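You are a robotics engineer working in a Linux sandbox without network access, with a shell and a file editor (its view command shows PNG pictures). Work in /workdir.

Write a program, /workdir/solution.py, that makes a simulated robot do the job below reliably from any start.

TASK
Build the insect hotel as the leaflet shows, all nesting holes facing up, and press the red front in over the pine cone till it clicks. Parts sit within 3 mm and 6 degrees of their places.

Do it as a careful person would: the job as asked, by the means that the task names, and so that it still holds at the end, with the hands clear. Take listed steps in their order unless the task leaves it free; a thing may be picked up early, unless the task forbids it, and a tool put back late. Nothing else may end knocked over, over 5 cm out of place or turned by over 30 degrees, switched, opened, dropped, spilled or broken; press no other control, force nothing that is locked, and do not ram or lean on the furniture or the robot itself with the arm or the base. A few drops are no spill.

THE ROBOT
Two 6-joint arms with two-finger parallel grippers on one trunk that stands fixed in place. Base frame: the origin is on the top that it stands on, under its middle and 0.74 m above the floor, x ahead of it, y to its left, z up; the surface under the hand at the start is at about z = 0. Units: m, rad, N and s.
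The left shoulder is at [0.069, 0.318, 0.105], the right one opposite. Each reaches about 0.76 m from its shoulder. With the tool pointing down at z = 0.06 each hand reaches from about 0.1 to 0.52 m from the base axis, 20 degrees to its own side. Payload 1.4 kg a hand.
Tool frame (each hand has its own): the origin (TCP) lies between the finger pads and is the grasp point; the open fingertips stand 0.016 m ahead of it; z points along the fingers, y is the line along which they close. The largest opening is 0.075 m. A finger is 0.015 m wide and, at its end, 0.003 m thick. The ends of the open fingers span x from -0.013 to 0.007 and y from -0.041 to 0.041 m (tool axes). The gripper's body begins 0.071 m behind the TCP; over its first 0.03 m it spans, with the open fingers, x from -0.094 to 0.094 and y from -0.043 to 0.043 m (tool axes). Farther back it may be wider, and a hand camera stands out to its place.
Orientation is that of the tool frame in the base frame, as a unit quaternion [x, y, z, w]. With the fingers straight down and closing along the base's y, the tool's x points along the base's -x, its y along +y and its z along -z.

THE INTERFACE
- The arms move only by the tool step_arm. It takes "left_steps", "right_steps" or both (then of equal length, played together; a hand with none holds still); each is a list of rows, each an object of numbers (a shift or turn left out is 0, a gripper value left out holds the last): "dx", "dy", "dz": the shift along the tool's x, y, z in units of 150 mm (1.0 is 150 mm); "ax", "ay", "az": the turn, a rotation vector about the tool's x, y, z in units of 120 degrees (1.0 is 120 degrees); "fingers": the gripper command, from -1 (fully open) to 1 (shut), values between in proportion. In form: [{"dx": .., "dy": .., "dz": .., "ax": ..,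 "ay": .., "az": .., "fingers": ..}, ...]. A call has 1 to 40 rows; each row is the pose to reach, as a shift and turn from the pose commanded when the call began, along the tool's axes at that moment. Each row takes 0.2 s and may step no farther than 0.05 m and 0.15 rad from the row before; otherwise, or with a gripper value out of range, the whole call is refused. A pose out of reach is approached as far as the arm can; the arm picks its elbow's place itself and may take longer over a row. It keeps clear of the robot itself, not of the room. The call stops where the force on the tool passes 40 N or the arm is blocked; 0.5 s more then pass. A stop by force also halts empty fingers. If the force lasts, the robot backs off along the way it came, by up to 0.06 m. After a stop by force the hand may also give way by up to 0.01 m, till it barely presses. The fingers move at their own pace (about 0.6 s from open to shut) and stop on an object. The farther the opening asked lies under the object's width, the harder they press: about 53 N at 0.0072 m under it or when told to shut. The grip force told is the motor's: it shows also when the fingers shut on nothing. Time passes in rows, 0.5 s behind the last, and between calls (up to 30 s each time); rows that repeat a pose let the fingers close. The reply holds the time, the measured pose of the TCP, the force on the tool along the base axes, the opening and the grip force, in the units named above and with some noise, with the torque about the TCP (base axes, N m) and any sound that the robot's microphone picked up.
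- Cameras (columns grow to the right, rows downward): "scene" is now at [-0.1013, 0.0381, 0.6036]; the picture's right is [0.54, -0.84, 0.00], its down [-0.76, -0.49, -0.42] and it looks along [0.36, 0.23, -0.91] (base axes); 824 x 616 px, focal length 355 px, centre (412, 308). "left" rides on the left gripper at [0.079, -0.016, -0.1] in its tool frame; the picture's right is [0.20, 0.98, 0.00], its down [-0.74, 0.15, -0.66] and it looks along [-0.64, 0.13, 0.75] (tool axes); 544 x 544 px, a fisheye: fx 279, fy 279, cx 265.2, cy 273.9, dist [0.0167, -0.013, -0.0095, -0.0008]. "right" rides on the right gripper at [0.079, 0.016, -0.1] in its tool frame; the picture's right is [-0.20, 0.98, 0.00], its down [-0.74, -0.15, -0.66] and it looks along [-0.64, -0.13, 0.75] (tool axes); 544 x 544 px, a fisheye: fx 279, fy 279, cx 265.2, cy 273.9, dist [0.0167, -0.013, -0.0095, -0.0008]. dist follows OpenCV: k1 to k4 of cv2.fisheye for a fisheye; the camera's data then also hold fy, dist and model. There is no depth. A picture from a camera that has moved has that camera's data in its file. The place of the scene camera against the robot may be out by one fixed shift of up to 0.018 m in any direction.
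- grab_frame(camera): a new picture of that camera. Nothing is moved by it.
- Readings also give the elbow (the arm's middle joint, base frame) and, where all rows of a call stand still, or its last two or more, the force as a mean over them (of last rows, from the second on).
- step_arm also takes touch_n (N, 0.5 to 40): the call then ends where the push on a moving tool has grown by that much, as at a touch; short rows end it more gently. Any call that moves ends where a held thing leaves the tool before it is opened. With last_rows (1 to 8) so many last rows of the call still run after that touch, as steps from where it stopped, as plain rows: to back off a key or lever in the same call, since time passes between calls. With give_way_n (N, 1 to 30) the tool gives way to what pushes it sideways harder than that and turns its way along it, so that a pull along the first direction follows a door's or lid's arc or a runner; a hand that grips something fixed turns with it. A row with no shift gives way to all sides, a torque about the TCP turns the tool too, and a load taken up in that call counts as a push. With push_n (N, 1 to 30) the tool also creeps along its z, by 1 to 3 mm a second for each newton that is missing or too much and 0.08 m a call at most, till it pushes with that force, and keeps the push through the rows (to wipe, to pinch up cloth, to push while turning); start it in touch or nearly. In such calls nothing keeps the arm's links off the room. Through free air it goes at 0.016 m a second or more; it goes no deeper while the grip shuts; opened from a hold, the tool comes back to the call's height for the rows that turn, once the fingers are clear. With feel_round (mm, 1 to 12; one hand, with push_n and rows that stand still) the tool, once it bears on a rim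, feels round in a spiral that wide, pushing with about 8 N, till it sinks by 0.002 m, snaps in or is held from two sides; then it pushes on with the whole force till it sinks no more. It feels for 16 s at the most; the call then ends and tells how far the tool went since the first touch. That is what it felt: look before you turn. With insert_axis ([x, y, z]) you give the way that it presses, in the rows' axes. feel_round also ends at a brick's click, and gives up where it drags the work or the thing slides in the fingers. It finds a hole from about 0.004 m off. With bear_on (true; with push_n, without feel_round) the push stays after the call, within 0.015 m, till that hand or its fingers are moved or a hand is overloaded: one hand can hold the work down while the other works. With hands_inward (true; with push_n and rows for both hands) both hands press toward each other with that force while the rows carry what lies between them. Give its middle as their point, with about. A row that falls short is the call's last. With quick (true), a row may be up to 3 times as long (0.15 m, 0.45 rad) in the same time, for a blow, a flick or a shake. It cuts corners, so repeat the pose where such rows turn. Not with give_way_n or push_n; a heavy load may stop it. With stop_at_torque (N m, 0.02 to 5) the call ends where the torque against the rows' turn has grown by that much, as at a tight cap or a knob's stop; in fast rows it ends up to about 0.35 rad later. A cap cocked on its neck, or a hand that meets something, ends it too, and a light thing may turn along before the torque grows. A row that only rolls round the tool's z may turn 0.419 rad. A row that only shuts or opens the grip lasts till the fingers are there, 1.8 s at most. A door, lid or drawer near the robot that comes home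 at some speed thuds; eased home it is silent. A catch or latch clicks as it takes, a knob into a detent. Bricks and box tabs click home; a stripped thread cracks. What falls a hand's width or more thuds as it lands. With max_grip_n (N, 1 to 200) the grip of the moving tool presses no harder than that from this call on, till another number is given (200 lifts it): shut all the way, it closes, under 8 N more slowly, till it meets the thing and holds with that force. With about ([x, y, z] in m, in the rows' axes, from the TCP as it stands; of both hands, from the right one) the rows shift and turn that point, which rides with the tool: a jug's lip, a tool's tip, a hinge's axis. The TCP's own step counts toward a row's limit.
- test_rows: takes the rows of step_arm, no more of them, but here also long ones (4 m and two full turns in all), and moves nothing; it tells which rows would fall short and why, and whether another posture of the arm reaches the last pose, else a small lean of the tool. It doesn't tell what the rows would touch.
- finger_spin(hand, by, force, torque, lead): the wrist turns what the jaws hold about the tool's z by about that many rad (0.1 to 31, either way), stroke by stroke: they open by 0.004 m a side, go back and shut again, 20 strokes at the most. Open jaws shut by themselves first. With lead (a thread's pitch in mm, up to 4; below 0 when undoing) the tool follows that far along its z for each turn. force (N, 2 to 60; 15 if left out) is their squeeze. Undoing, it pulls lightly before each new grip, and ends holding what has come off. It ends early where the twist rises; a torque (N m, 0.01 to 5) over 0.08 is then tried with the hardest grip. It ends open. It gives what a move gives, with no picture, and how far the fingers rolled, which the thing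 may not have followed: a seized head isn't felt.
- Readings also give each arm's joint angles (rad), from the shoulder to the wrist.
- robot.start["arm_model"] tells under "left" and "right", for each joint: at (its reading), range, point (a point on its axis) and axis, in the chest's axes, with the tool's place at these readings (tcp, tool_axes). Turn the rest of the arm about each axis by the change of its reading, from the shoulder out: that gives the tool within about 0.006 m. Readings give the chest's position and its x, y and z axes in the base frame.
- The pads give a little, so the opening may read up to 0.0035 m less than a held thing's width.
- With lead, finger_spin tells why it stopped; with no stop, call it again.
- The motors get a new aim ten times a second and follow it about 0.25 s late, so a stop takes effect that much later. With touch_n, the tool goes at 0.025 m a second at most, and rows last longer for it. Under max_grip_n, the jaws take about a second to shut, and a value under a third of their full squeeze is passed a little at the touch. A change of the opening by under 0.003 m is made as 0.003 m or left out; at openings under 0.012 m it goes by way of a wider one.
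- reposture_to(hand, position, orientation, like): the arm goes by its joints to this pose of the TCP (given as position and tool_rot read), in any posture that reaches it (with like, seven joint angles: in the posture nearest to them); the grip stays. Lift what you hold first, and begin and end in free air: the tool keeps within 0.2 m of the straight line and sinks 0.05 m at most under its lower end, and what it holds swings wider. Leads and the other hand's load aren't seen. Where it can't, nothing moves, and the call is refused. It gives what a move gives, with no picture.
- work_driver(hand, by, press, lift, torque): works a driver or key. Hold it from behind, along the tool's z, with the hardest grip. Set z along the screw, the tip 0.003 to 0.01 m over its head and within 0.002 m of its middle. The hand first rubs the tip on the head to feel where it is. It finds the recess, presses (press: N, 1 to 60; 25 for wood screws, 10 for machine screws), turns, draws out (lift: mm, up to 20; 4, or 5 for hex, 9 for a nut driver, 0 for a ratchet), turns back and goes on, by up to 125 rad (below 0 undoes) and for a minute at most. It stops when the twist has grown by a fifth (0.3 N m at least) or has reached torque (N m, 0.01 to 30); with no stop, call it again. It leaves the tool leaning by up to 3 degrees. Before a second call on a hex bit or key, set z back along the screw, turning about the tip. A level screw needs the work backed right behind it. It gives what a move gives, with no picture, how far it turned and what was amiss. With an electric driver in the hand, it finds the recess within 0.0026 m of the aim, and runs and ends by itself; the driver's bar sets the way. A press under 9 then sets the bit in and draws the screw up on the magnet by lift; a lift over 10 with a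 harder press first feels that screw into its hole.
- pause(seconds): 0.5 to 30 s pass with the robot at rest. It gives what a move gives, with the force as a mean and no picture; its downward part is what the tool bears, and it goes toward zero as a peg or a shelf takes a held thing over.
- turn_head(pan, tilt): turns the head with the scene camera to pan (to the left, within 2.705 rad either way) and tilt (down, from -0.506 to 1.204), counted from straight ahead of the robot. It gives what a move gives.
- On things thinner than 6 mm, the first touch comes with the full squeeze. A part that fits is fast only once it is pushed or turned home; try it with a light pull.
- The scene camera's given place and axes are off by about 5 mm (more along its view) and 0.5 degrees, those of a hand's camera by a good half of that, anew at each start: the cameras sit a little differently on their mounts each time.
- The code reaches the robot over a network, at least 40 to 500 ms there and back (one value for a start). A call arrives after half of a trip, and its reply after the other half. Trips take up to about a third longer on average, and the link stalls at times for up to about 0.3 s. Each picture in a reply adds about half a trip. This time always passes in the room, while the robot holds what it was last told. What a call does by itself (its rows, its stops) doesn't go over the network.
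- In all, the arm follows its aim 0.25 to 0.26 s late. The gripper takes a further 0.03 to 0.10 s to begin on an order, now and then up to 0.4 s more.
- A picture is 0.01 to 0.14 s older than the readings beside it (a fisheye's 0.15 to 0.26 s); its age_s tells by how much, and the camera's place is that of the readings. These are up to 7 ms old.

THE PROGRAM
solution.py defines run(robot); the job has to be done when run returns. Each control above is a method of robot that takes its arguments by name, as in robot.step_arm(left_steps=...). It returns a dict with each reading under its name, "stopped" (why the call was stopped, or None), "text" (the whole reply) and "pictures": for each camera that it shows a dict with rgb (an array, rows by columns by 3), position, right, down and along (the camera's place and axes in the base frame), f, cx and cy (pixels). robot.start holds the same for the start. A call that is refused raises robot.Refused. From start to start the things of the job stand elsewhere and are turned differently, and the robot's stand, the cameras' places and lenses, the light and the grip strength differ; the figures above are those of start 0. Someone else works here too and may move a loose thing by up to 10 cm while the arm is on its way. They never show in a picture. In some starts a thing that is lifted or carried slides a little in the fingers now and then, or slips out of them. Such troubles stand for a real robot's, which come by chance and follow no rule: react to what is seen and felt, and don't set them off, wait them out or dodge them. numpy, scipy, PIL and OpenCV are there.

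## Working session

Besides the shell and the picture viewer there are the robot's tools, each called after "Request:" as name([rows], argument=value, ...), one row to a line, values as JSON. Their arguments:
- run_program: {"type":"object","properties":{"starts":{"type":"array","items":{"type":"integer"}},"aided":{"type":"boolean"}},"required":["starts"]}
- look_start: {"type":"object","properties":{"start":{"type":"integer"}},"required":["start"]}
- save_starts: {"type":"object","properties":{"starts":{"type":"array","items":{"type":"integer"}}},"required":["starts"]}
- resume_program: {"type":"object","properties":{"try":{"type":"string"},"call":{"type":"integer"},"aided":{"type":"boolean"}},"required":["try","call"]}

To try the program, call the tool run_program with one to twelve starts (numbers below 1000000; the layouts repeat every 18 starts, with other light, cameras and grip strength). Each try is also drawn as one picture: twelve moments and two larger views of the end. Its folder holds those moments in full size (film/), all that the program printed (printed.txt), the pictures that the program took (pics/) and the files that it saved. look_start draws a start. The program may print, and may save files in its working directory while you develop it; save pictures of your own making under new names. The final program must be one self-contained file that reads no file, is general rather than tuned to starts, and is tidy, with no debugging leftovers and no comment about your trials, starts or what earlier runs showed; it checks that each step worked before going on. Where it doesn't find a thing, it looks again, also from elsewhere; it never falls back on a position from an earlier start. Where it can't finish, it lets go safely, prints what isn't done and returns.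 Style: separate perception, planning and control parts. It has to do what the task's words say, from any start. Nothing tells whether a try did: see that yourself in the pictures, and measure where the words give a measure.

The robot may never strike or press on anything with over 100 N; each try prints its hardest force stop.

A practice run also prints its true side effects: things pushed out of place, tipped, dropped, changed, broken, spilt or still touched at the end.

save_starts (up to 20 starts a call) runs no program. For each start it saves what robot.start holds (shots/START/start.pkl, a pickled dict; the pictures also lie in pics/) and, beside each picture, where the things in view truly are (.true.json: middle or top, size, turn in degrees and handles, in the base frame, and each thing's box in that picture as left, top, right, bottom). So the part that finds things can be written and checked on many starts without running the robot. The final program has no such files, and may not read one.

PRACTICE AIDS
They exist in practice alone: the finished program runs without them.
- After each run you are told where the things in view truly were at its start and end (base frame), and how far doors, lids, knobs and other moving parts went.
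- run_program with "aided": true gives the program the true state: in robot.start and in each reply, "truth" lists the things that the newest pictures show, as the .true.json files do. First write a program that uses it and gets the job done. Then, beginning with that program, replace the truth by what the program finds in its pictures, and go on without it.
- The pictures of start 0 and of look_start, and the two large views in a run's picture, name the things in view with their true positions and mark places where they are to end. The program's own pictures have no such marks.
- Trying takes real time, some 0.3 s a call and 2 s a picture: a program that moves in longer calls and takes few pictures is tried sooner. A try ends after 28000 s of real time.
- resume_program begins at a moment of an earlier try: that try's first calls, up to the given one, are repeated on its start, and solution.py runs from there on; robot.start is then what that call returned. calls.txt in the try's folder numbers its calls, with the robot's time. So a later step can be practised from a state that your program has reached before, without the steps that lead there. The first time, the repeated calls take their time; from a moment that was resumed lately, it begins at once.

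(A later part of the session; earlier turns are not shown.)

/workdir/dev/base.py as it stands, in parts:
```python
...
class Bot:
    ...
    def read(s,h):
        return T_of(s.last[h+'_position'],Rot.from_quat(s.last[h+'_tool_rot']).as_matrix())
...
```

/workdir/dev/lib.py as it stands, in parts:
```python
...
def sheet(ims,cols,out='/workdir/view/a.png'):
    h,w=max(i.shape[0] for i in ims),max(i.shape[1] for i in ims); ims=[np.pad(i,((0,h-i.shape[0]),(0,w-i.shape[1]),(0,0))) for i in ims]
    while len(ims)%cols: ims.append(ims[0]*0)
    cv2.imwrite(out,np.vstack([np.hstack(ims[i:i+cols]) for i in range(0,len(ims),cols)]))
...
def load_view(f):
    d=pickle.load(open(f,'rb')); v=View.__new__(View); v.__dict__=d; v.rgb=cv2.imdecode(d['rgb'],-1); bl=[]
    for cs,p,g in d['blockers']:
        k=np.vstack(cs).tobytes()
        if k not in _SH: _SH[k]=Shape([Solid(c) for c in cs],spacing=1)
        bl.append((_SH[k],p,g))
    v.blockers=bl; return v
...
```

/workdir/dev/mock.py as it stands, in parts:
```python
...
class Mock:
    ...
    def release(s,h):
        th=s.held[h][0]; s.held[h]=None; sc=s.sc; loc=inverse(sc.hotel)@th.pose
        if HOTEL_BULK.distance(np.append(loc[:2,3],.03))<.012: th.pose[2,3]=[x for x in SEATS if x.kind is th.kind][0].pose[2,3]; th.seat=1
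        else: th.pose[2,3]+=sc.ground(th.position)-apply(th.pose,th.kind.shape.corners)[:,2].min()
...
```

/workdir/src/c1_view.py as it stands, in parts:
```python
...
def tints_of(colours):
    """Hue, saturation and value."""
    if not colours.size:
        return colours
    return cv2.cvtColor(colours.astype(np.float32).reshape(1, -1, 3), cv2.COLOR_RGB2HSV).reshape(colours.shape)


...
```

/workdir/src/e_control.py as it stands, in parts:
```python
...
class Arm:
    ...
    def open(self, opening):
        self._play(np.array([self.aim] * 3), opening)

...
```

```bash
cd /workdir; for s in 110 112 116; do echo == $s; grep -E "MISHAP|TOPP|shove|forget|LEG|GIVEN|MISPL|!" runs/032_start$s/log.txt | awk '$1>195' | sed -E 's/ grasp <[^>]*>//' | cut -c1-150 | head -42; done; grep -E "MISHAP|forget|!" runs/032_start11{7,8}/log.txt | awk '$2<200' | cut -c1-170
```

```text
== 110
 205  705 LEG roof board right <231.2 -534.7 39.5 yaw30.0 lean0.0,0.0> to None
 215  724   ! right 40 stopped: stopped in row 6 (right hand): the held thing left the tool; the commanded pose is now the measured one
 215  724 MISHAP the right arm was stopped on its way
 216  725 forget roof board <244.4 -545.2 123.2 yaw30.2 lean-7.9,6.4>
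 233  755 LEG roof board right <233.4 -539.9 39.3 yaw31.9 lean-0.6,0.7> to None
 251  801 LEG roof board right <246.7 -474.9 39.5 yaw0.0 lean0.0,0.0> to <141.2 -534.0 39.5 yaw30.0 lean0.0,0.0>
 264  839 TOPPLED <156.3 -519.1 39.5 yaw180.0 lean0.0,0.0>
 266  841 forget roof board <156.3 -519.1 39.5 yaw180.0 lean0.0,0.0>
 274  869 LEG roof board right <390.3 -279.4 51.6 yaw-0.6 lean0.7,-3.0> to <116.2 36.3 39.5 yaw-30.0 lean0.0,0.0>
 293  911 LEG roof board left <116.2 36.3 39.5 yaw-30.0 lean0.0,0.0> to None
 329  999 LEG roof board right <158.1 -496.9 11.8 yaw-179.5 lean-0.5,89.4 LYING> to <292.2 -415.3 72.5 yaw0.0 lean-90.0,0.0 LYING>
 340 1031   ! right 3 stopped: stopped in row 3 (right hand): the held thing left the tool; the commanded pose is now the measured one
 340 1031 MISHAP the right arm was stopped on its way
 341 1032 forget roof board <293.0 -414.6 98.2 yaw-152.6 lean-89.8,-0.0 LYING>
 356 1090 LEG roof board right <401.8 -417.8 42.5 yaw0.7 lean0.6,2.6> to <141.2 -534.0 39.5 yaw30.0 lean0.0,0.0>
 376 1133 LEG roof board right <141.2 -534.0 39.5 yaw30.0 lean0.0,0.0> to None
== 112
 213  678 LEG roof board right <305.7 -185.7 51.5 yaw90.0 lean0.0,0.0> to <319.8 -380.7 39.5 yaw90.0 lean0.0,0.0>
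 231  729 LEG roof board right <349.5 -425.9 39.5 yaw30.0 lean0.0,0.0> to <319.8 -365.7 39.5 yaw-120.0 lean0.0,0.0>
 243  766 TOPPLED <259.6 -410.4 39.5 yaw-120.0 lean0.0,0.0>
 245  769 forget roof board <259.6 -410.4 39.5 yaw-120.0 lean0.0,0.0>
 257  808 LEG roof board right <416.7 -171.7 50.6 yaw-0.4 lean-0.1,0.3> to <351.6 -5.9 51.5 yaw0.0 lean0.0,0.0>
 275  842 LEG roof board left <351.6 -5.9 51.5 yaw0.0 lean0.0,0.0> to None
 306  938 shove 4.57
 306  938 LEG roof board right <237.1 -397.2 12.6 yaw-119.7 lean-60.3,29.7 LYING> to <202.9 -543.2 12.6 yaw-119.7 lean-60.3,29.7 LYING>
 312  948   shoved [-9.3 -35.3 -0.0] [-8.3 -36.4 0.0] [-0.2, 1.1, -0.6]
 313  951   shoved [-17.0 -72.1 -0.0] [-16.7 -72.9 0.0] [0.8, 0.2, -0.7]
 314  953   shoved [-25.0 -107.4 -0.0] [-25.0 -109.3 0.0] [-1.1, 0.6, -0.2]
 315  955   ! right 11 heard: thud
 315  955   shoved [-34.5 -145.1 -0.0] [-33.3 -145.8 0.0] [0.6, -0.3, -0.3]
 315  955 forget roof board <201.7 -542.6 10.8 yaw-120.2 lean-59.8,30.2 LYING>
 355 1043 MISHAP no plan for roof board
 389 1144 MISHAP no plan for roof board
 423 1247 MISHAP no plan for roof board
 423 1247 GIVEN UP no roof board is to be found within reach
== 116
 205  706 LEG roof board right <456.2 -408.0 39.5 yaw-90.0 lean0.0,0.0> to <291.2 -347.8 39.5 yaw-120.0 lean0.0,0.0>
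 224  768 LEG roof board right <291.2 -347.8 39.5 yaw60.0 lean0.0,0.0> to <336.2 -392.9 39.5 yaw90.0 lean0.0,0.0>
 242  806 LEG roof board right <201.2 -407.8 39.5 yaw60.0 lean0.0,0.0> to None
 254  842 TOPPLED <126.5 -77.7 39.5 yaw-30.0 lean0.0,0.0>
 256  845 forget roof board <126.5 -77.7 39.5 yaw-30.0 lean0.0,0.0>
 266  880 LEG roof board right <401.8 -218.7 52.9 yaw0.4 lean-0.1,-2.8> to <306.6 12.1 51.5 yaw0.0 lean0.0,0.0>
 286  922 LEG roof board left <306.6 12.1 51.5 yaw0.0 lean0.0,0.0> to None
 321 1015 LEG drilled block right <180.2 -41.8 33.8 yaw57.6 lean0.1,-0.7> to <201.2 -407.8 34.0 yaw0.0 lean0.0,0.0>
 352 1107 LEG drilled block left <161.8 34.4 34.9 yaw74.3 lean-0.2,0.3> to <97.2 492.4 34.0 yaw0.0 lean0.0,0.0>
 385 1219 shove 24.6
 385 1219 LEG roof board right <111.6 -106.9 11.8 yaw-29.4 lean-29.4,-60.6 LYING> to <114.7 -57.0 11.8 yaw-29.4 lean-29.4,-60.6 LYING>
 391 1233   shoved [0.1 10.6 0.0] [0.8 12.2 0.0] [0.1, -0.7, -0.2]
 392 1235   shoved [1.2 22.4 0.0] [1.5 24.5 0.0] [-0.5, -0.6, 0.2]
 393 1237   shoved [2.2 35.2 -0.0] [2.3 36.7 0.0] [-0.7, -1.1, 0.5]
 394 1238   shoved [3.7 46.6 -0.0] [3.0 48.9 0.0] [-0.3, -0.3, 0.0]
 394 1238 forget roof board <115.3 -59.3 11.5 yaw-29.4 lean-29.4,-60.6 LYING>
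 418 1325 shove 12.6
 418 1325 LEG roof board right <123.6 -73.6 12.3 yaw151.1 lean28.9,61.1 LYING> to <99.5 -117.3 12.3 yaw151.1 lean28.9,61.1 LYING>
 424 1338   shoved [-5.0 -9.4 0.0] [-5.6 -11.1 0.0] [0.0, 0.0, 0.1]
 425 1339   shoved [-10.4 -19.9 0.0] [-11.2 -22.3 0.0] [1.0, 0.7, 0.6]
 426 1341   shoved [-14.9 -29.9 0.0] [-16.8 -33.4 0.0] [0.9, 0.4, 0.2]
 427 1342   shoved [-20.3 -41.8 0.0] [-22.4 -44.5 0.0] [0.5, 0.6, 0.0]
 427 1342 forget roof board <101.6 -114.6 11.5 yaw150.8 lean29.2,60.8 LYING>
 453 1433 shove inf
 453 1433 MISHAP no plan for roof board
 453 1433 forget roof board <103.5 -106.0 12.0 yaw148.7 lean31.3,58.7 LYING>
 478 1527 shove 24.1
 478 1527 LEG roof board right <102.4 -105.2 12.1 yaw-31.2 lean-31.2,-58.8 LYING> to <128.3 -62.5 12.1 yaw-31.2 lean-31.2,-58.8 LYING>
 484 1539   shoved [6.5 10.1 0.0] [6.5 10.9 -0.0] [-0.4, -0.6, -1.1]
 485 1541   shoved [14.0 18.7 -0.0] [13.0 21.8 -0.0] [-0.1, -0.3, -0.2]
 486 1542   shoved [19.8 30.6 -0.0] [19.5 32.7 -0.0] [-0.2, 0.2, -0.3]
 487 1544   shoved [26.4 41.3 0.0] [26.0 43.6 -0.0] [0.4, -0.3, 0.1]
 487 1544 forget roof board <128.7 -64.8 12.8 yaw-31.5 lean-31.5,-58.5 LYING>
 511 1621 shove 12.3
 511 1621 LEG roof board right <122.5 -72.3 11.9 yaw150.5 lean29.5,60.5 LYING> to <97.9 -115.8 11.9 yaw150.5 lean29.5,60.5 LYING>
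 519 1636   shoved [-5.0 -8.3 0.0] [-5.8 -11.2 0.0] [1.0, 0.2, 0.6]
 520 1637   shoved [-10.3 -17.0 0.0] [-11.6 -22.4 0.0] [0.3, 0.3, 1.1]
 521 1639   shoved [-14.9 -29.4 0.0] [-17.5 -33.5 0.0] [1.1, 1.1, 0.9]
 522 1640   shoved [-21.4 -40.9 0.0] [-23.3 -44.7 0.0] [0.4, 0.6, 0.0]
 522 1640 forget roof board <99.8 -112.0 11.3 yaw150.0 lean30.0,60.0 LYING>
 548 1724 shove inf
 548 1724 MISHAP no plan for roof board
runs/032_start118/log.txt: 110  499   ! right 14 stopped: stopped in row 8 (right hand): the held thing left the tool; the commanded pose is now the measured one
runs/032_start118/log.txt: 110  499 MISHAP the right arm was stopped on its way
runs/032_start118/log.txt: 111  500 forget roof board <240.1 -589.3 66.6 yaw-150.2 lean0.3,0.4>
runs/032_start118/log.txt: 129  537   ! right 6 stopped: stopped in row 6 (right hand): the held thing left the tool; the commanded pose is now the measured one
runs/032_start118/log.txt: 129  537 MISHAP the right arm was stopped on its way
runs/032_start118/log.txt: 130  538 forget roof board <217.6 -561.5 64.1 yaw-150.1 lean-0.1,0.0>
```

```bash
cd /workdir
for s in 114 117; do echo == $s; grep -E "MISHAP|TOPP|shove |forget|LEG|GIVEN|MISPL|!|SEATED" runs/032_start$s/log.txt | awk '$1>250' | sed -E 's/ grasp <[^>]*>//' | cut -c1-140 | head -40; done
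```

```text
== 114
 258  829 LEG roof board right <103.8 -501.6 39.5 yaw180.0 lean0.0,0.0> to None
 270  859 TOPPLED <118.9 -591.6 39.5 yaw-60.0 lean0.0,0.0>
 272  862 forget roof board <118.9 -591.6 39.5 yaw-60.0 lean0.0,0.0>
 280  877 LEG roof board right <163.3 -6.5 39.5 yaw120.0 lean0.0,0.0> to None
 299  928 SEATED roof board 0.726 [1.0 -0.2 -3.1 0.8 7.2 9.5]  77
 311  968 LEG roof board right <89.6 -608.4 11.7 yaw-59.2 lean-59.2,-30.8 LYING> to <178.3 8.5 72.5 yaw60.0 lean30.0,60.0 LYING>
 334 1037 LEG roof board left <176.1 8.5 72.4 yaw-29.5 lean28.6,61.4 LYING> to <448.0 323.7 39.5 yaw0.0 lean0.0,0.0>
 355 1099 LEG roof board left <448.0 323.7 39.5 yaw0.0 lean0.0,0.0> to <148.3 -21.6 39.5 yaw-120.0 lean0.0,0.0>
 374 1145 LEG roof board right <148.3 -21.6 39.5 yaw-120.0 lean0.0,0.0> to None
 394 1219 SEATED roof board 0.513 [-0.1 -0.4 1.8 1.1 17.6 1.5]  101
 398 1233 SEATED roof board 0.644 [0.5 -0.2 0.1 8.4 10.7 1.6]  102
 402 1246 SEATED roof board 0.695 [1.2 1.5 0.7 18.2 -26.1 -0.6]  103
 402 1246 SEATED roof board 0.519 [1.3 -0.2 -1.2 24.2 7.2 5.3]  103
 406 1259 SEATED roof board 0.667 [0.5 -0.3 0.0 8.7 8.2 0.3]  104
 406 1259 MISPLACED roof board
== 117
 251  881   ! right 15 right hand out of reach, approached as far as the arm can: row 14 (row 14: the arm would meet the robot's body; short
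 252  883 TOPPLED <170.1 -434.3 39.5 yaw180.0 lean0.0,0.0>
 254  887 forget roof board <170.1 -434.3 39.5 yaw180.0 lean0.0,0.0>
 267  923 LEG roof board right <397.4 -266.2 50.6 yaw-0.5 lean0.7,-1.5> to <103.1 89.9 39.5 yaw0.0 lean0.0,0.0>
 286  965 LEG roof board left <103.1 89.9 39.5 yaw0.0 lean0.0,0.0> to None
 314 1055 SEATED roof board 0.718 [0.5 0.5 0.8 -12.0 -0.7 -1.8]  79
 327 1120 LEG nesting brick right <213.3 -376.4 45.1 yaw71.9 lean-0.4,0.5> to <119.5 -14.9 34.0 yaw0.0 lean0.0,0.0>
 359 1230 shove 6.19
 359 1230 LEG roof board right <177.5 -430.5 11.3 yaw151.9 lean28.1,61.9 LYING> to <130.4 -518.7 11.3 yaw151.9 lean28.1,61.9 LYING>
 368 1252 forget roof board <129.6 -517.0 12.1 yaw152.1 lean27.9,62.1 LYING>
 389 1318 LEG roof board right <131.6 -509.1 11.2 yaw-32.2 lean-32.2,-57.8 LYING> to <321.3 -522.2 39.5 yaw-150.0 lean-0.0,0.0 DOWN>
 391 1327 forget roof board <131.6 -509.1 11.2 yaw-32.2 lean-32.2,-57.8 LYING>
 392 1329 MISHAP a part isn't where it was
 412 1403 LEG roof board right <130.0 -509.3 11.6 yaw-32.3 lean-32.0,-57.0 LYING> to <275.3 -447.9 39.5 yaw-150.0 lean-0.0,0.0 DOWN>
 414 1412 forget roof board <130.0 -509.3 11.6 yaw-32.3 lean-32.0,-57.0 LYING>
 415 1413 MISHAP a part isn't where it was
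 435 1479 LEG roof board right <130.0 -509.0 11.8 yaw148.0 lean31.7,57.2 LYING> to <306.3 -522.4 39.5 yaw30.0 lean0.0,0.0>
 437 1489 forget roof board <130.0 -509.0 11.8 yaw148.0 lean31.7,57.2 LYING>
 438 1490 MISHAP a part isn't where it was
 458 1557 LEG roof board right <129.6 -509.0 12.0 yaw147.7 lean32.1,57.2 LYING> to <306.3 -522.4 39.5 yaw30.0 lean0.0,0.0>
 460 1564 forget roof board <129.6 -509.0 12.0 yaw147.7 lean32.1,57.2 LYING>
 461 1565 MISHAP a part isn't where it was
 481 1633 LEG roof board right <129.4 -509.2 11.8 yaw-32.4 lean-32.1,-57.2 LYING> to <275.3 -447.9 39.5 yaw-150.0 lean-0.0,0.0 DOWN>
 483 1640 forget roof board <129.4 -509.2 11.8 yaw-32.4 lean-32.1,-57.2 LYING>
 484 1641 MISHAP a part isn't where it was
 504 1706 LEG roof board right <129.4 -509.3 12.0 yaw-32.2 lean-31.9,-57.3 LYING> to <275.3 -447.9 39.5 yaw-150.0 lean-0.0,0.0 DOWN>
 506 1714 forget roof board <129.4 -509.3 12.0 yaw-32.2 lean-31.9,-57.3 LYING>
 507 1716 MISHAP a part isn't where it was
 527 1779 LEG roof board right <128.8 -509.4 11.6 yaw147.6 lean32.2,57.1 LYING> to <306.3 -522.4 39.5 yaw30.0 lean0.0,0.0>
 529 1786 forget roof board <128.8 -509.4 11.6 yaw147.6 lean32.2,57.1 LYING>
 530 1787 MISHAP a part isn't where it was
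 550 1845 LEG roof board right <128.8 -509.3 11.6 yaw147.7 lean32.1,57.1 LYING> to <306.3 -522.4 39.5 yaw30.0 lean0.0,0.0>
 552 1851 forget roof board <128.8 -509.3 11.6 yaw147.7 lean32.1,57.1 LYING>
 553 1852 MISHAP a part isn't where it was
 573 1907 LEG roof board right <128.7 -509.3 12.1 yaw147.7 lean32.1,57.1 LYING> to <306.3 -522.4 39.5 yaw30.0 lean0.0,0.0>
 575 1913 forget roof board <128.7 -509.3 12.1 yaw147.7 lean32.1,57.1 LYING>
 576 1914 MISHAP a part isn't where it was
 596 1966 LEG roof board right <128.9 -508.9 11.5 yaw-32.1 lean-31.8,-57.2 LYING> to <275.3 -447.9 39.5 yaw-150.0 lean-0.0,0.0 DOWN>
 598 1972 forget roof board <128.9 -508.9 11.5 yaw-32.1 lean-31.8,-57.2 LYING>
 599 1973 MISHAP a part isn't where it was
```

```bash
cd /workdir; grep -E "closely" runs/032_start117/log.txt | awk '$1>380' | cut -c1-200 | head -5; grep -E "closely.*board" runs/032_start11*/log.txt | grep LYING | grep -v start117| cut -c11-170 | head -40; cat dev/show.py | head -30
```

```text
 391 1327 closely roof board <129.5 -509.3 13.1 yaw-31.9 lean-31.9,-58.1 LYING> 0.737 0.31 [-2.0 -0.2 1.9 6.5 -2.8 6.2] 108
 414 1412 closely roof board <129.6 -509.0 13.6 yaw-32.1 lean-32.1,-57.9 LYING> 0.78 0.517 [-0.4 0.3 2.0 -91.1 60.2 3.3] 120
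 437 1489 closely roof board <129.7 -508.6 13.9 yaw147.9 lean32.1,57.9 LYING> 0.776 0.37 [-0.3 0.5 2.1 -98.5 63.9 -0.8] 132
 460 1564 closely roof board <129.3 -509.1 14.1 yaw147.9 lean32.1,57.9 LYING> 0.8 0.296 [-0.3 -0.1 2.2 -76.7 48.4 4.1] 144
 483 1640 closely roof board <129.3 -508.9 14.4 yaw-32.3 lean-32.3,-57.7 LYING> 0.774 0.621 [-0.1 0.4 2.6 -81.5 55.3 1.4] 156
tart110/log.txt: 331 1005 closely roof board <158.6 -496.2 10.5 yaw-179.4 lean-0.6,89.3 LYING> 0.837 1 [0.6 0.7 -1.4 2.3 -6.1 1.2] 93
tart111/log.txt: 325 1040 closely roof board <201.3 -526.8 12.3 yaw-179.5 lean-0.5,89.4 LYING> 0.775 0.75 [0.8 -1.1 0.1 0.3 3.8 7.7] 87
tart111/log.txt: 353 1138 closely roof board <259.9 -532.9 12.2 yaw-166.5 lean-13.5,76.5 LYING> 0.771 1 [1.7 0.3 1.1 -0.4 3.3 -2.7] 99
tart111/log.txt: 383 1241 closely roof board <258.7 -555.1 13.2 yaw-166.5 lean-13.5,76.5 LYING> 0.806 1 [1.1 -0.0 1.3 -4.2 -3.8 6.3] 111
tart111/log.txt: 514 1708 closely roof board <437.4 132.7 85.1 yaw-109.4 lean-0.5,88.6 LYING> 0.609 0.967 [0.6 -0.9 0.6 22.0 -7.9 9.3] 149
tart112/log.txt: 308  943 closely roof board <236.2 -397.5 10.8 yaw-120.2 lean-59.8,30.2 LYING> 0.806 1 [-0.8 -0.3 -1.8 5.3 8.6 -8.8] 83
tart113/log.txt: 350 1186 closely roof board <160.6 -519.6 12.5 yaw134.7 lean45.3,44.7 LYING> 0.854 1 [-1.9 -2.6 0.8 17.0 -14.1 9.4] 96
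tart114/log.txt: 313  973 closely roof board <90.9 -609.6 11.0 yaw-55.7 lean-55.5,-34.4 LYING> 0.601 1 [1.3 -1.2 -0.6 -31.5 -52.8 62.5] 84
tart114/log.txt: 338 1050 closely roof board <174.9 7.5 73.4 yaw-90.9 lean29.9,60.1 LYING> 0.885 0.9 [-1.2 -1.1 1.0 -11.2 7.4 -22.0] 89
tart115/log.txt: 284  969 closely roof board <96.2 11.9 5.2 yaw61.2 lean-61.2,28.8 LYING> 0.779 1 [-2.3 -0.8 0.0 -4.2 1.5 4.6] 78
tart115/log.txt: 303 1019 closely roof board <229.3 -281.1 5.8 yaw120.0 lean-60.0,-30.0 LYING> 0.821 1 [-0.75 -0.70 1.53 0.87 -1.83 0.29] 82
tart115/log.txt: 326 1080 closely roof board <250.7 -268.5 5.5 yaw124.1 lean-55.9,-34.1 LYING> 0.801 1 [0.1 -1.3 0.6 3.7 -3.5 1.0] 89
tart115/log.txt: 352 1166 closely roof board <301.6 -223.5 20.6 yaw112.5 lean-65.1,-20.5 LYING> 0.726 1 [0.12 -1.23 -0.07 2.64 0.43 1.30] 96
tart115/log.txt: 371 1236 closely roof board <468.8 -311.6 72.7 yaw45.1 lean-60.5,29.5 LYING> 0.813 1 [-1.2 -1.0 0.2 -3.3 3.3 8.1] 100
tart115/log.txt: 427 1428 closely roof board <354.2 -219.1 12.1 yaw-55.7 lean-55.9,-34.0 LYING> 0.84 1 [6.5 -1.0 -0.8 21.5 -3.8 10.2] 115
tart115/log.txt: 462 1541 closely roof board <319.5 -241.3 11.1 yaw-55.2 lean-55.2,-34.8 LYING> 0.796 1 [1.0 -0.2 -1.5 -6.6 15.7 -5.0] 127
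tart115/log.txt: 538 1782 closely roof board <370.6 -243.5 72.3 yaw43.7 lean27.7,62.3 LYING> 0.118 0.233 [5.5 -23.0 -0.2 -1.2 1.3 39.3] 147
tart115/log.txt: 563 1858 closely roof board <451.2 -251.8 11.2 yaw-77.6 lean-77.6,-12.4 LYING> 0.792 1 [0.4 0.9 0.4 0.8 -4.4 -0.1] 159
tart116/log.txt: 387 1227 closely roof board <111.7 -105.9 11.5 yaw-29.4 lean-29.4,-60.6 LYING> 0.801 1 [0.1 1.0 -0.3 1.8 9.9 0.3] 105
tart116/log.txt: 420 1333 closely roof board <121.9 -72.8 11.5 yaw150.8 lean29.2,60.8 LYING> 0.742 1 [-1.8 0.7 -0.8 8.1 2.3 -6.2] 117
tart116/log.txt: 480 1535 closely roof board <102.3 -106.1 12.8 yaw-31.5 lean-31.5,-58.5 LYING> 0.667 1 [-0.1 -0.9 0.6 15.6 -3.1 -5.2] 139
tart116/log.txt: 513 1630 closely roof board <121.2 -71.0 11.3 yaw150.0 lean30.0,60.0 LYING> 0.741 1 [-1.4 1.2 -0.6 9.2 4.5 -8.1] 151
tart116/log.txt: 573 1808 closely roof board <101.3 -103.2 11.8 yaw-31.6 lean-31.6,-58.4 LYING> 0.678 1 [0.2 0.6 -0.4 29.1 12.4 17.9] 173
tart116/log.txt: 607 1895 closely roof board <118.2 -70.6 11.8 yaw150.4 lean29.6,60.4 LYING> 0.808 1 [-1.6 1.6 -0.2 5.4 4.2 -5.1] 185
tart116/log.txt: 645 1984 closely roof board <100.2 -101.9 11.9 yaw148.6 lean31.4,58.6 LYING> 0.701 1 [0.5 0.2 -0.4 18.2 17.1 8.3] 197
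tart116/log.txt: 679 2071 closely roof board <117.9 -67.1 12.4 yaw151.4 lean28.6,61.4 LYING> 0.74 1 [-0.4 1.7 0.5 5.3 -18.3 7.1] 209
tart116/log.txt: 712 2160 closely roof board <95.1 -103.8 11.9 yaw-29.1 lean-29.1,-60.8 LYING> 0.653 1 [-2.3 1.2 -0.3 24.5 5.5 17.3] 221
tart116/log.txt: 745 2247 closely roof board <112.5 -69.8 12.0 yaw-27.2 lean-27.2,-62.8 LYING> 0.758 1 [-1.0 1.4 0.0 -1.8 3.7 -9.2] 233
tart116/log.txt: 778 2333 closely roof board <92.8 -104.1 11.9 yaw151.9 lean28.2,61.8 LYING> 0.671 1 [-1.4 0.9 -0.6 22.9 3.8 18.1] 245
tart116/log.txt: 813 2420 closely roof board <93.9 -102.5 12.2 yaw152.3 lean27.8,62.2 LYING> 0.677 1 [0.0 0.3 -0.5 12.8 11.7 15.5] 257
tart116/log.txt: 846 2504 closely roof board <108.2 -66.6 11.3 yaw154.7 lean25.3,64.7 LYING> 0.738 1 [-1.1 1.4 -0.5 7.6 0.2 -3.1] 269
tart116/log.txt: 882 2587 closely roof board <91.4 -102.1 12.6 yaw-27.0 lean-27.0,-63.0 LYING> 0.691 1 [-0.0 0.7 0.1 15.0 12.7 9.4] 281
tart118/log.txt: 272  908 closely roof board <271.8 -634.9 11.0 yaw-89.5 lean-89.0,-0.5 LYING> 0.882 1 [-1.0 -0.1 -1.5 0.5 7.3 1.8] 84
tart118/log.txt: 587 1830 closely roof board <184.1 -16.9 72.6 yaw-48.1 lean-29.8,60.2 LYING> 0.704 1 [4.4 2.1 0.1 3.4 3.1 -3.8] 206
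tart118/log.txt: 639 1967 closely roof board <80.5 -591.3 14.1 yaw-149.5 lean-30.4,59.2 LYING> 0.613 0.862 [-3.5 0.4 3.3 -76.9 -25.1 10.5] 221
tart119/log.txt: 345 1212 closely roof board <213.7 -434.0 10.2 yaw90.4 lean89.5,0.4 LYING> 0.79 1 [0.6 0.1 -1.1 21.1 -35.6 13.4] 86
exec(open('/workdir/dev/lib.py').read())
def crop(v,p,items,half=60,sc=2,gam=.7):
    im=np.pad(draw(v,items,sc,gam),((half*sc,)*2,(half*sc,)*2,(0,0))); u=(v.project(p)*sc).astype(int).clip(0,None)
    return im[u[1]:u[1]+2*half*sc,u[0]:u[0]+2*half*sc]
if __name__=='__main__':
  ims=[]
  for s in map(int,sys.argv[1:]):
    H,V=load_run(survey_dir(s)); T=all_truth(s,V,H); S=[(BYNAME[n],p) for n,p in pickle.load(open('/workdir/dev/scene%d.pkl'%s,'rb'))]
    for t in T:
        if not any(k is t['kind'] and np.linalg.norm(apply(p,(k.shape.corners.min(0)+k.shape.corners.max(0))/2)-t['p'])<.0035 for k,p in S):
            print(s,t['name'],t['centre'],t['tilt']); vs=best_views(V,t['kind'].shape,make_pose(t['p']),[(HOTEL,H)])
            row=[crop(v,t['p'],[(k.shape,p) for k,p in S]) for v in vs]; ims+=row+[np.zeros((240,240,3),np.uint8)]*(4-len(row))
  sheet(ims,8)
```

```bash
cd /workdir; cat dev/lib.py | head -60; sed -n 1,110p src/c4_finder.py
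```

```text
import glob,pickle,sys,time,json,os
os.environ.setdefault('OMP_NUM_THREADS','1'); os.environ.setdefault('OPENBLAS_NUM_THREADS','1')
for _f in sorted(glob.glob('/workdir/src/*.py')): exec(compile(open(_f).read(),_f,'exec'))
np.set_printoptions(precision=2,suppress=True,linewidth=200)
OFF={0:(.35,.25),1:(.4,.2),7:(.4,.2),13:(.4,.2),4:(.4,.1),8:(.4,.1),11:(.4,.1),12:(.4,.1),16:(.4,-.05),10:(.4,-.1),6:(.4,-.2)}
def true_hotel(s): o=OFF.get(s%18,(.4,0)); return shift(o[0]-.105,o[1]+.02)
BYNAME={k.name:k for k in KINDS}
def draw(v,items,sc=1,gam=1):
    im=cv2.resize((255*(v.rgb/255.)**gam).astype(np.uint8),None,fx=sc,fy=sc,interpolation=cv2.INTER_CUBIC)
    for n,it in enumerate(items):
        for u in v.outline(*it)[2]: cv2.circle(im,tuple((((u+.5)*sc-.5)*16).round().astype(int)),8,[(0,255,255),(255,0,255),(0,255,0),(0,0,255)][n%4],-1,cv2.LINE_AA,4)
    return np.ascontiguousarray(im[...,::-1])
def sheet(ims,cols,out='/workdir/view/a.png'):
    h,w=max(i.shape[0] for i in ims),max(i.shape[1] for i in ims); ims=[np.pad(i,((0,h-i.shape[0]),(0,w-i.shape[1]),(0,0))) for i in ims]
    while len(ims)%cols: ims.append(ims[0]*0)
    cv2.imwrite(out,np.vstack([np.hstack(ims[i:i+cols]) for i in range(0,len(ims),cols)]))
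_SH={}
def load_view(f):
    d=pickle.load(open(f,'rb')); v=View.__new__(View); v.__dict__=d; v.rgb=cv2.imdecode(d['rgb'],-1); bl=[]
    for cs,p,g in d['blockers']:
        k=np.vstack(cs).tobytes()
        if k not in _SH: _SH[k]=Shape([Solid(c) for c in cs],spacing=1)
        bl.append((_SH[k],p,g))
    v.blockers=bl; return v
def rundir(s,n=None): return sorted(glob.glob('/workdir/runs/%s_start%d'%('%03d'%n if n else '*',s)))[-1]
def survey_dir(s): return rundir(s,9 if s in(0,5) else 10 if s in(2,3,4,6,7,8,9) else 11)
def run_hotel(d):
    w=[l for l in open(d+'/log.txt') if ' hotel <' in l][0].split('<')[1].split(); return level_pose(float(w[0])*MM,float(w[1])*MM,0,float(w[3][3:])*DEG)
def load_run(d): return run_hotel(d),[load_view(f) for f in sorted(glob.glob(d+'/views/*.pkl'))]
exec(open('/workdir/dev/hooks.py').read().split('def log')[0])
VERB=[os.environ.get('V')]
def log(*a):
    if VERB[0]: print(*map(_fmt,a))
def all_truth(s,V,H):
    out=[]
    for v in V[::-1]:
        for t in v.truth or []:
            if t['name'] in [*BYNAME,'gable front'] and not any(o['name']==t['name'] and np.linalg.norm(np.subtract(o['centre'],t['centre']))<.01 for o in out): out.append(dict(t))
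    for t in out: t['p']=apply(H@inverse(true_hotel(s)),t['centre']); t['kind']=BYNAME.get(t['name'],FRONT)
    return out
def repose(H,V):
    for v in V[17:]:
        f=Fit(TRAY,H,[v],carried(spread(2*MM,.006),v.pose,H),12,[(HOTEL,H)]); log('    marks tray',f.support,f.count)
        if f.support>.4: v.pose=H@inverse(f.pose)@v.pose
class FakeRobot:
    def __init__(s,n): s.start=pickle.load(open('/workdir/shots/%d/start.pkl'%n,'rb'))
    def grab_frame(s,camera): return s.start
def fake_shop(s):
    shop=Workshop(FakeRobot(s)); shop.scene=sc=Scene(true_hotel(s)); M=true_hotel(s)@inverse(run_hotel(survey_dir(s)))
    for n,p in pickle.load(open('/workdir/dev/scene%d.pkl'%s,'rb')):
        p=M@p; k=BYNAME[n]
        if k is BOARD and p[0,0]<0: p=p@turn(2,np.pi)
        if abs(p[2,2])<.5 and sc.off_the_mat(apply(p,[0,0,.03]))<sc.off_the_mat(p[:3,3]): p=p@UPSIDE_DOWN
        sc.things.append(Thing(k,p))
    while sc.missing(TUBE): sc.things.append(Thing(TUBE,make_pose({0:(.3,.649,.046),7:(.245,.57,.046)}[s])))
    return shop


def best_views(views, shape, pose, others, count=4):
    """The views that show a shape best, from different sides."""
    points = apply(pose, shape.points[::1 + len(shape.points) // 20])
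    sights = np.array([view.eye for view in views]) - pose[:3, 3]
    merits = np.array([view.shows(points, others).mean() ** 2 * view.focal[0] for view in views])
    merits *= (0.5 + unit(sights)[:, 2]) / np.linalg.norm(sights, axis=1)
    chosen = []
    while len(chosen) < count and merits.max() > 40:
        chosen.append(views[merits.argmax()])
        merits *= np.minimum(1, np.linalg.norm(unit(sights) - unit(sights[merits.argmax()]), axis=1) / 0.7)
    return chosen


def tints_within(kind, pose, views, others):
    """The tints that the views show where a part in this pose would be."""
    points = apply(pose, kind.inside)
    return np.vstack([view.tints(points[view.shows(points, others)]) for view in views])


def judge_holes(within, around, colour):
    """From the colours within the expected holes and around them: 1 for holes, -1 for a plain face, else 0."""
    contrast = 1 - np.median(within[:, 0]) / max(around[:, 0].min(), 1e-3)
    return 1 if contrast > 0.3 else -int(contrast < 0.15 and has_colour(tints_of(around), colour).mean() > 0.5)


def judge_key(above, upon):
    """From the colours above a board's expected key and upon it: 1 for wood under green, -1 for one colour, else 0."""
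    green, wooden = ([has_colour(tints_of(colours), colour).mean() > 0.6 for colours in (above, upon)]
                     for colour in (BOARD.colour, KEY_COLOUR))
    return 1 if green[0] and wooden[1] else -int(all(green) or all(wooden))


def shows_marks(kind, pose, views, others):
    """Whether the holes or the key are where this pose has them: 1 or more if surely so, -1 or less if surely not."""
    clear, spots = [], [apply(pose, marks + MM * np.array(kind.marked_face)) for marks in kind.marks]
    for view in views:
        sight = apply(inverse(pose), view.eye) - kind.marks[0].mean(axis=0)
        slant = unit(sight) @ kind.marked_face
        clearness = slant * view.focal[0] / np.linalg.norm(sight) * MM
        if slant > 0.4 and clearness > 0.5:
            if min(view.shows(points, [*others, (kind.shape, pose)]).mean() for points in spots) > 0.45:
                clear.append((clearness, view))
    verdict = 0.0
    for clearness, view in sorted(clear, key=lambda item: -item[0])[:3]:
        fit = Fit(kind.shape, pose, [view], spread(3 * MM, 0.02), 6, others)
        dark, light = (view.colours(points[view.shows(points, others)])
                       for points in (apply(fit.pose, marks) for marks in kind.marks))
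        if fit.support > 0.45 and len(dark) > 1 and len(light) > 2:
            answer = judge_key(dark, light) if kind is BOARD else judge_holes(dark, light, kind.colour)
            log("    marks", kind.name, pose, clearness, answer)  # dev
            verdict += clearness * answer * (2 if answer > 0 else min(clearness, 1))
    return verdict


def cone_axis(middle, views, others):
    """The direction from the pine cone's smooth base to its tip: the one round which its scales run in rings."""
    around = np.vstack([[0, 0, 1], Rotation.random(600, random_state=0).apply([0, 0, 1])])
    axes = around[(around[:, 2] == 1) | (np.abs(around[:, 2] + 0.15) < 0.65)]
    points, rings, scores = middle + 18 * MM * around, np.cross(axes[:, None], around), np.zeros(len(axes))
    for view in views:
        seen = (around @ unit(view.eye - middle) > 0.5) & view.shows(points, others)
        if seen.sum() >= 20:
            pixels = view.project(points[seen])
            x, y = np.moveaxis(unit(view.project(points[seen] + MM * rings[:, seen]) - pixels + 1e-9), -1, 0)
            scores += np.sum(sample(view.edge_map(1.5), pixels[None]) * np.dstack([y * y - x * x, -2 * x * y]), axis=(1, 2))
            fine, coarse = (cv2.GaussianBlur(np.log(view.rgb[..., 1] + 5.0), (0, 0), blur) for blur in (0.7, 2))
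            roughness = sample(cv2.GaussianBlur(np.abs(fine - coarse), (0, 0), 2), pixels[None])[0] + 1e-6
            scores += (axes @ around[seen].T < -0.85) @ (1.3 - 2 * roughness / np.percentile(roughness, 70))
    return axes[0 if scores[0] >= 0.3 * scores.max() else scores.argmax()]


def fit_cone(scene, place, views, others):
    """The fit of the pine cone near a place. It is nearly a ball, so its scales have to tell how it lies."""
    edged, pose = [view.for_edges_of(CONE) for view in views], shift(*place[:2], scene.ground(place[None])[0] - CONE.bottom)
    fit = search(CONE.shape, pose, edged, spread((6 * MM, 6 * MM, 0.5 * MM), 0.005), others, 2, 400)
    x, y, z = cone_axis(fit.pose[:3, 3], views, others)
    if z == 1:
        return fit
    return Fit(CONE.shape, fit.pose @ turn(2, np.arctan2(y, x)) @ turn(1, np.arccos(z)), edged, spread(3 * MM, 0.02), 6, others)


class Finder:
    """Finds parts in a set of views: colours that agree from all sides propose places, edges confirm them."""

    CORNER, CELL, CELLS = np.array([-0.27, -0.62, 0.004]), np.array([0.007, 0.007, 0.012]), (80, 178, 8)
    RESTING, LEANING = spread((7 * MM, 7 * MM, 0.3 * MM), (0.005, 0.005, 0.1)), spread(6 * MM, 0.17)

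    def __init__(self, scene, views):
        self.scene, self.views = scene, views
        self.points = apply(scene.jig, self.CORNER + self.CELL * np.indices(self.CELLS).reshape(3, -1).T)
        known = [apply(pose, shape.points) for shape, pose in scene.shapes()]
        known += [apply(scene.jig, solid.corners) for solid in TRAY.solids[1:]]
        self.samples = []
        for view in views:
            cells = np.flatnonzero(np.linalg.norm(self.points - view.eye, axis=1) < (2 if view.fisheye is None else 0.42))
            cells = cells[view.shows(self.points[cells], [(HOTEL_BULK, scene.hotel)])]
            x, y, z = unit(view.eye - self.points[cells]).T
            sides = np.where(z > 0.9, 6, np.round(np.arctan2(y, x) * 3 / np.pi) % 6).astype(np.uint8)
            self.samples.append((sides, cells.astype(np.int32), view.tints(self.points[cells]).astype(np.float16),
                                 view.in_line_with(self.points[cells], known)))

    def _agreement(self, kind):
        """A function that tells for points of the room from what share of the sides they show the colour of such a part."""
        seen, matched = np.zeros((2, 7, len(self.points)), np.float32)
        for sides, cells, tints, explained in self.samples:
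            seen[sides, cells] += 1
            matched[sides, cells] += np.minimum(likeness(tints.astype(np.float32), kind), 1 - 0.55 * explained)
        agreement = (matched / seen.clip(1)).sum(axis=0) / ((seen > 0).sum(axis=0) + 0.3)
```

```bash
cd /workdir; cat > dev/t.py <<'E'
exec(open('/workdir/dev/lib.py').read())
ims=[]
for n in (108,144):
    v=load_view('runs/032_start117/views/%03d.pkl'%n); ims.append(np.ascontiguousarray(v.rgb[...,::-1])); print(v.white)
sheet(ims,2)
E
python dev/t.py; sed -n 1,75p src/c1_view.py; grep -n "ANY_PART" src/*.py | head
```

```text
[172.72 179.   180.04]
[169.82 176.   177.04]


# =============================================================================
# Perception
# =============================================================================

class View:
    """A picture with its lens, the camera's pose and the things known to stand in its way.

    A hand's view also keeps the arm's `angles`, the `certainty` of its pose and, once measured, its pose `in_hotel`.
    """

    def __init__(self, picture):
        axes = np.array([picture["right"], picture["down"], picture["along"]], float).T
        self.pose = make_pose(picture["position"], Rotation.from_matrix(axes).as_matrix())
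        self.rgb = np.asarray(picture["rgb"], np.uint8)
        self.focal = np.array([picture["f"], picture.get("fy", picture["f"])], float)
        self.centre = np.array([picture["cx"], picture["cy"]], float)
        self.fisheye = np.array(picture["dist"], float) if picture.get("model") == "fisheye" else None
        self.blockers = []
        self.angles = self.certainty = self.in_hotel = None
        self.white = np.full(3, 180.0)

    @functools.lru_cache(maxsize=8)
    def channels(self):
        """Brightness and two colour differences."""
        red, green, blue = cv2.split(self.rgb.astype(np.float32))
        return cv2.merge([cv2.GaussianBlur(0.3 * red + 0.5 * green + 0.2 * blue, (0, 0), 0.6),
                          cv2.GaussianBlur(red - green, (0, 0), 0.9),
                          cv2.GaussianBlur(0.5 * (red + green) - blue, (0, 0), 0.9)])

    @functools.lru_cache(maxsize=8)
    def smoothed(self):
        return cv2.GaussianBlur(self.rgb, (0, 0), 1.0)

    def colours(self, points):
        """Red, green and blue where the points show, with the table taken as white."""
        pixels = np.clip(self.project(points).round().astype(int), 0, np.array(self.rgb.shape[1::-1]) - 1)
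        return self.smoothed()[pixels[..., 1], pixels[..., 0]] / self.white

    def tints(self, points):
        return tints_of(self.colours(points))

    def for_edges_of(self, kind):
        """The view in which to fit such a part: for a scaly one, one that shows its silhouette only."""
        if not kind.scaly:
            return self
        view = copy.copy(self)
        tints = tints_of(cv2.GaussianBlur(self.rgb / self.white, (0, 0), 1.5))
        mask = cv2.GaussianBlur(120.0 * has_colour(tints, kind.colour) + 120.0 * looks_scaly(tints), (0, 0), 2)
        view.rgb = np.dstack([mask.astype(np.uint8)] * 3)
        return view

    @property
    def eye(self):
        return self.pose[:3, 3]

    def project(self, points):
        local = (points - self.eye) @ self.pose[:3, :3]
        if self.fisheye is None:
            return self.centre + self.focal * local[..., :2] / np.maximum(local[..., 2:], 1e-3)
        radius = np.maximum(np.hypot(local[..., 0], local[..., 1]), 1e-9)
        angle = np.minimum(np.arctan2(radius, local[..., 2]), 1.4)
        bent = angle * np.polyval([*self.fisheye[::-1], 1.0], angle ** 2)
        return self.centre + self.focal * local[..., :2] * (bent / radius)[..., None]

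    def contains(self, pixels, border=4):
        size = np.array(self.rgb.shape[1::-1])
        inside = np.all((pixels >= border) & (pixels < size - 1 - border), axis=-1)
        if self.fisheye is not None:
            inside &= np.linalg.norm(pixels - self.centre, axis=-1) < 1.07 * self.focal[0] - border
        return inside

    def shows(self, points, others=()):
        """Which points lie in the picture and not behind a blocker or another (shape, pose)."""
src/b_kit.py:84:HOTEL_COLOUR, KEY_COLOUR, SCALES_COLOUR, ANY_PART = (29, 47, 0.22), (12, 50, 0.2), (-5, 30, 0.18), (-16, 170, 0.2)
src/c1_view.py:139:    return np.where(looks_scaly(tints) if kind.scaly else has_colour(tints, kind.colour), 1.0, 0.4 * has_colour(tints, ANY_PART))
src/c4_finder.py:172:        solid = has_colour(tints_within(kind, fit.pose, self.views, others), ANY_PART)
src/f1_workshop.py:217:            if near and len(tints) > 15 and has_colour(tints, ANY_PART).mean() < 0.45:
src/f1_workshop.py:228:        solid = has_colour(tints_within(kind, fit.pose, [view], others), ANY_PART)
```

View /workdir/view/a.png

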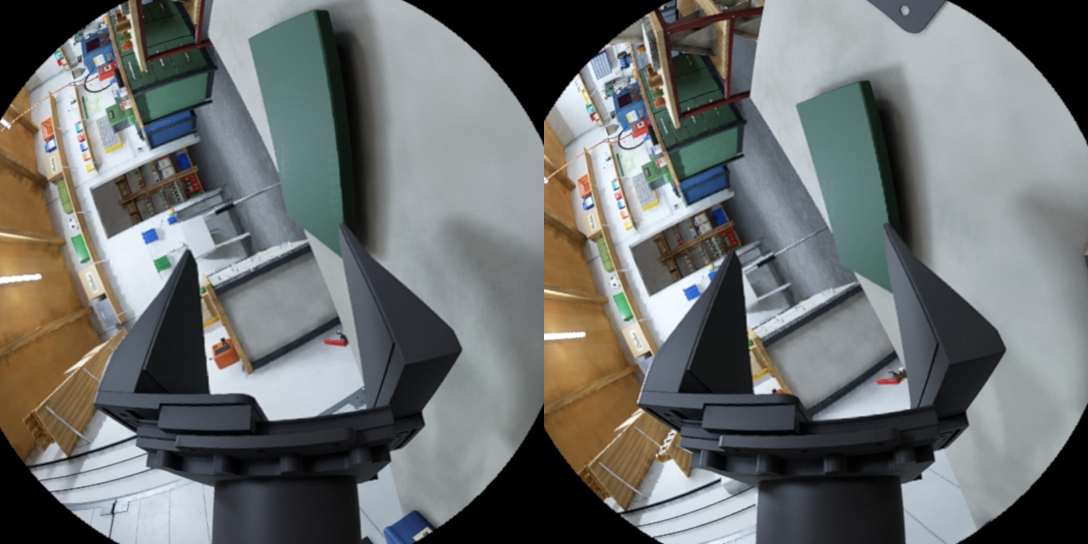

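```bash
cd /workdir; sed -n 118,142p src/c1_view.py; cat > dev/t.py <<'E'
exec(open('/workdir/dev/lib.py').read())
v=load_view('runs/032_start117/views/108.pkl'); print(v.rgb[[60,100,150,200],[290,300,310,320]], tints_of(v.rgb[[60,100,150,200],[290,300,310,320]]/v.white))
v=load_view('runs/032_start117/views/144.pkl'); print(v.rgb[[120,150,200,240],[290,300,310,320]], tints_of(v.rgb[[120,150,200,240],[290,300,310,320]]/v.white))
E
python dev/t.py
```

```text
def tints_of(colours):
    """Hue, saturation and value."""
    if not colours.size:
        return colours
    return cv2.cvtColor(colours.astype(np.float32).reshape(1, -1, 3), cv2.COLOR_RGB2HSV).reshape(colours.shape)


def has_colour(tints, colour):
    lowest, highest, palest = colour
    return ((tints[..., 0] - lowest) % 360 <= highest - lowest) & (tints[..., 1] >= palest) & (tints[..., 2] > 0.05)


def looks_scaly(tints):
    """Tells the cone from the wood around it."""
    return has_colour(tints, SCALES_COLOUR) & (tints[..., 2] < 0.6)


def likeness(tints, kind):
    """One for the colour of such a part, zero for the grey of table and mat, and a share for what may be any part."""
    return np.where(looks_scaly(tints) if kind.scaly else has_colour(tints, kind.colour), 1.0, 0.4 * has_colour(tints, ANY_PART))


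def sample(image, pixels):
[[ 86 118 114]
 [ 93 123 121]
 [ 98 127 127]
 [ 86 117 114]] [[170.31   0.24   0.66]
 [173.91   0.22   0.69]
 [178.26   0.2    0.71]
 [172.12   0.24   0.65]]
[[ 89 121 117]
 [ 94 124 123]
 [ 96 128 126]
 [ 88 121 117]] [[170.23   0.24   0.69]
 [176.12   0.21   0.7 ]
 [174.24   0.22   0.73]
 [170.57   0.25   0.69]]
```

```bash
cd /workdir; for s in 111 118; do echo == $s; grep -E "MISHAP|TOPP|shove |LEG|GIVEN|MISPL|!" runs/032_start$s/log.txt | awk '$1>225' | sed -E 's/ grasp <[^>]*>//; s/roof board/rb/; s/; the commanded.*//' | cut -c1-130 | head -44; done
```

```text
== 111
 238  805 LEG rb right <95.8 -483.7 39.5 yaw-90.0 lean0.0,0.0> to <246.0 -512.7 39.5 yaw-150.0 lean0.0,0.0>
 249  837 TOPPLED <200.9 -498.0 39.5 yaw0.0 lean0.0,0.0>
 267  896 LEG rb right <399.2 -255.1 52.0 yaw-0.8 lean-0.5,-2.5> to <91.8 131.3 39.5 yaw-30.0 lean0.0,0.0>
 291  938 LEG rb left <91.8 131.3 39.5 yaw-30.0 lean0.0,0.0> to None
 323 1033 LEG rb right <200.5 -525.8 12.2 yaw-179.9 lean-0.1,89.9 LYING> to <289.6 -287.4 51.5 yaw60.0 lean0.0,0.0>
 331 1051 MISHAP the fingers didn't close on the rb
 351 1130 LEG rb right <258.2 -533.3 11.1 yaw-166.4 lean-13.6,76.4 LYING> to <289.6 -287.4 51.5 yaw60.0 lean0.0,0.0>
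 361 1151 MISHAP the fingers didn't close on the rb
 381 1232 LEG rb right <257.6 -555.1 11.9 yaw-166.9 lean-13.1,76.9 LYING> to <289.6 -287.4 51.5 yaw60.0 lean0.0,0.0>
 412 1339 LEG rb right <289.6 -287.4 51.5 yaw60.0 lean0.0,0.0> to <216.0 -512.9 39.5 yaw0.0 lean0.0,0.0>
 422 1357 MISHAP the fingers didn't close on the rb
 452 1489 LEG rb right <288.8 -284.1 50.9 yaw60.1 lean-0.5,0.2> to <216.0 -512.9 39.5 yaw0.0 lean0.0,0.0>
 462 1514 MISHAP the fingers didn't close on the rb
 490 1627 LEG rb right <284.1 -281.9 51.0 yaw-119.7 lean-0.1,0.3 DOWN> to <436.8 133.6 84.5 yaw-90.0 lean0.0,90.0 LYING>
 510 1695 LEG rb left <436.8 133.6 84.5 yaw-90.0 lean0.0,90.0 LYING> to <393.3 -91.7 51.5 yaw180.0 lean0.0,0.0>
 532 1747 LEG rb right <393.3 -91.7 51.5 yaw180.0 lean0.0,0.0> to None
== 118
 236  787 LEG rb right <406.2 -432.1 51.6 yaw-0.0 lean-0.4,-0.3> to <249.6 -529.7 39.5 yaw-150.0 lean0.0,0.0>
 248  828 TOPPLED <98.7 -618.2 39.5 yaw-150.0 lean0.0,0.0>
 270  903 LEG rb right <272.8 -634.8 12.4 yaw-89.6 lean-89.4,-0.4 LYING> to <99.9 -498.2 39.5 yaw0.0 lean0.0,0.0>
 303  981 LEG rb right <99.9 -498.2 39.5 yaw0.0 lean0.0,0.0> to <104.1 -78.2 39.5 yaw30.0 lean0.0,0.0>
 312  996 MISHAP the fingers didn't close on the rb
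 332 1059 LEG rb right <100.9 -493.7 40.0 yaw-0.3 lean0.0,0.2> to <104.1 -78.2 39.5 yaw30.0 lean0.0,0.0>
 340 1077 MISHAP the fingers didn't close on the rb
 360 1153 LEG rb right <98.9 -491.1 38.9 yaw0.1 lean-0.2,0.0> to <104.1 -78.2 39.5 yaw30.0 lean0.0,0.0>
 369 1172 MISHAP the fingers didn't close on the rb
 389 1247 LEG rb right <100.9 -486.5 39.8 yaw-0.5 lean0.3,0.2> to <104.1 -78.2 39.5 yaw30.0 lean0.0,0.0>
 397 1268 MISHAP the fingers didn't close on the rb
 417 1331 LEG rb right <101.1 -483.1 39.9 yaw-0.4 lean0.2,0.1> to <104.1 -78.2 39.5 yaw30.0 lean0.0,0.0>
 425 1349 MISHAP the fingers didn't close on the rb
 445 1421 LEG rb right <100.6 -480.7 40.7 yaw-0.9 lean0.0,0.7> to <104.1 -78.2 39.5 yaw30.0 lean0.0,0.0>
 453 1439 MISHAP the fingers didn't close on the rb
 473 1508 LEG rb right <100.2 -479.0 41.0 yaw-1.3 lean0.1,0.6> to <104.1 -78.2 39.5 yaw30.0 lean0.0,0.0>
 481 1525 MISHAP the fingers didn't close on the rb
 501 1587 LEG rb right <100.3 -477.6 40.5 yaw-2.1 lean-0.1,0.4> to <104.1 -78.2 39.5 yaw30.0 lean0.0,0.0>
 509 1604 MISHAP the fingers didn't close on the rb
 529 1671 LEG rb right <99.1 -475.3 40.7 yaw-3.0 lean-0.0,0.6> to <104.1 -78.2 39.5 yaw30.0 lean0.0,0.0>
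 540 1688 MISHAP the fingers didn't close on the rb
 560 1751 LEG rb right <99.1 -475.1 40.3 yaw176.7 lean0.0,-0.6 DOWN> to <179.7 -19.0 72.5 yaw-60.0 lean-30.0,60.0 LYING>
 583 1815 LEG rb left <179.7 -19.0 72.5 yaw-60.0 lean-30.0,60.0 LYING> to <349.0 414.3 39.5 yaw-60.0 lean0.0,0.0>
 604 1870 LEG rb left <349.0 414.3 39.5 yaw-60.0 lean0.0,0.0> to None
 637 1960 LEG rb right <84.0 -591.7 10.9 yaw-150.1 lean-29.9,60.1 LYING> to <249.9 -499.7 39.5 yaw0.0 lean0.0,0.0>
 665 2035 LEG rb right <251.1 -499.2 39.8 yaw-0.3 lean-0.2,0.3> to <128.7 -618.5 39.5 yaw30.0 lean0.0,0.0>
 684 2070 LEG rb right <128.7 -618.5 39.5 yaw30.0 lean0.0,0.0> to None
```

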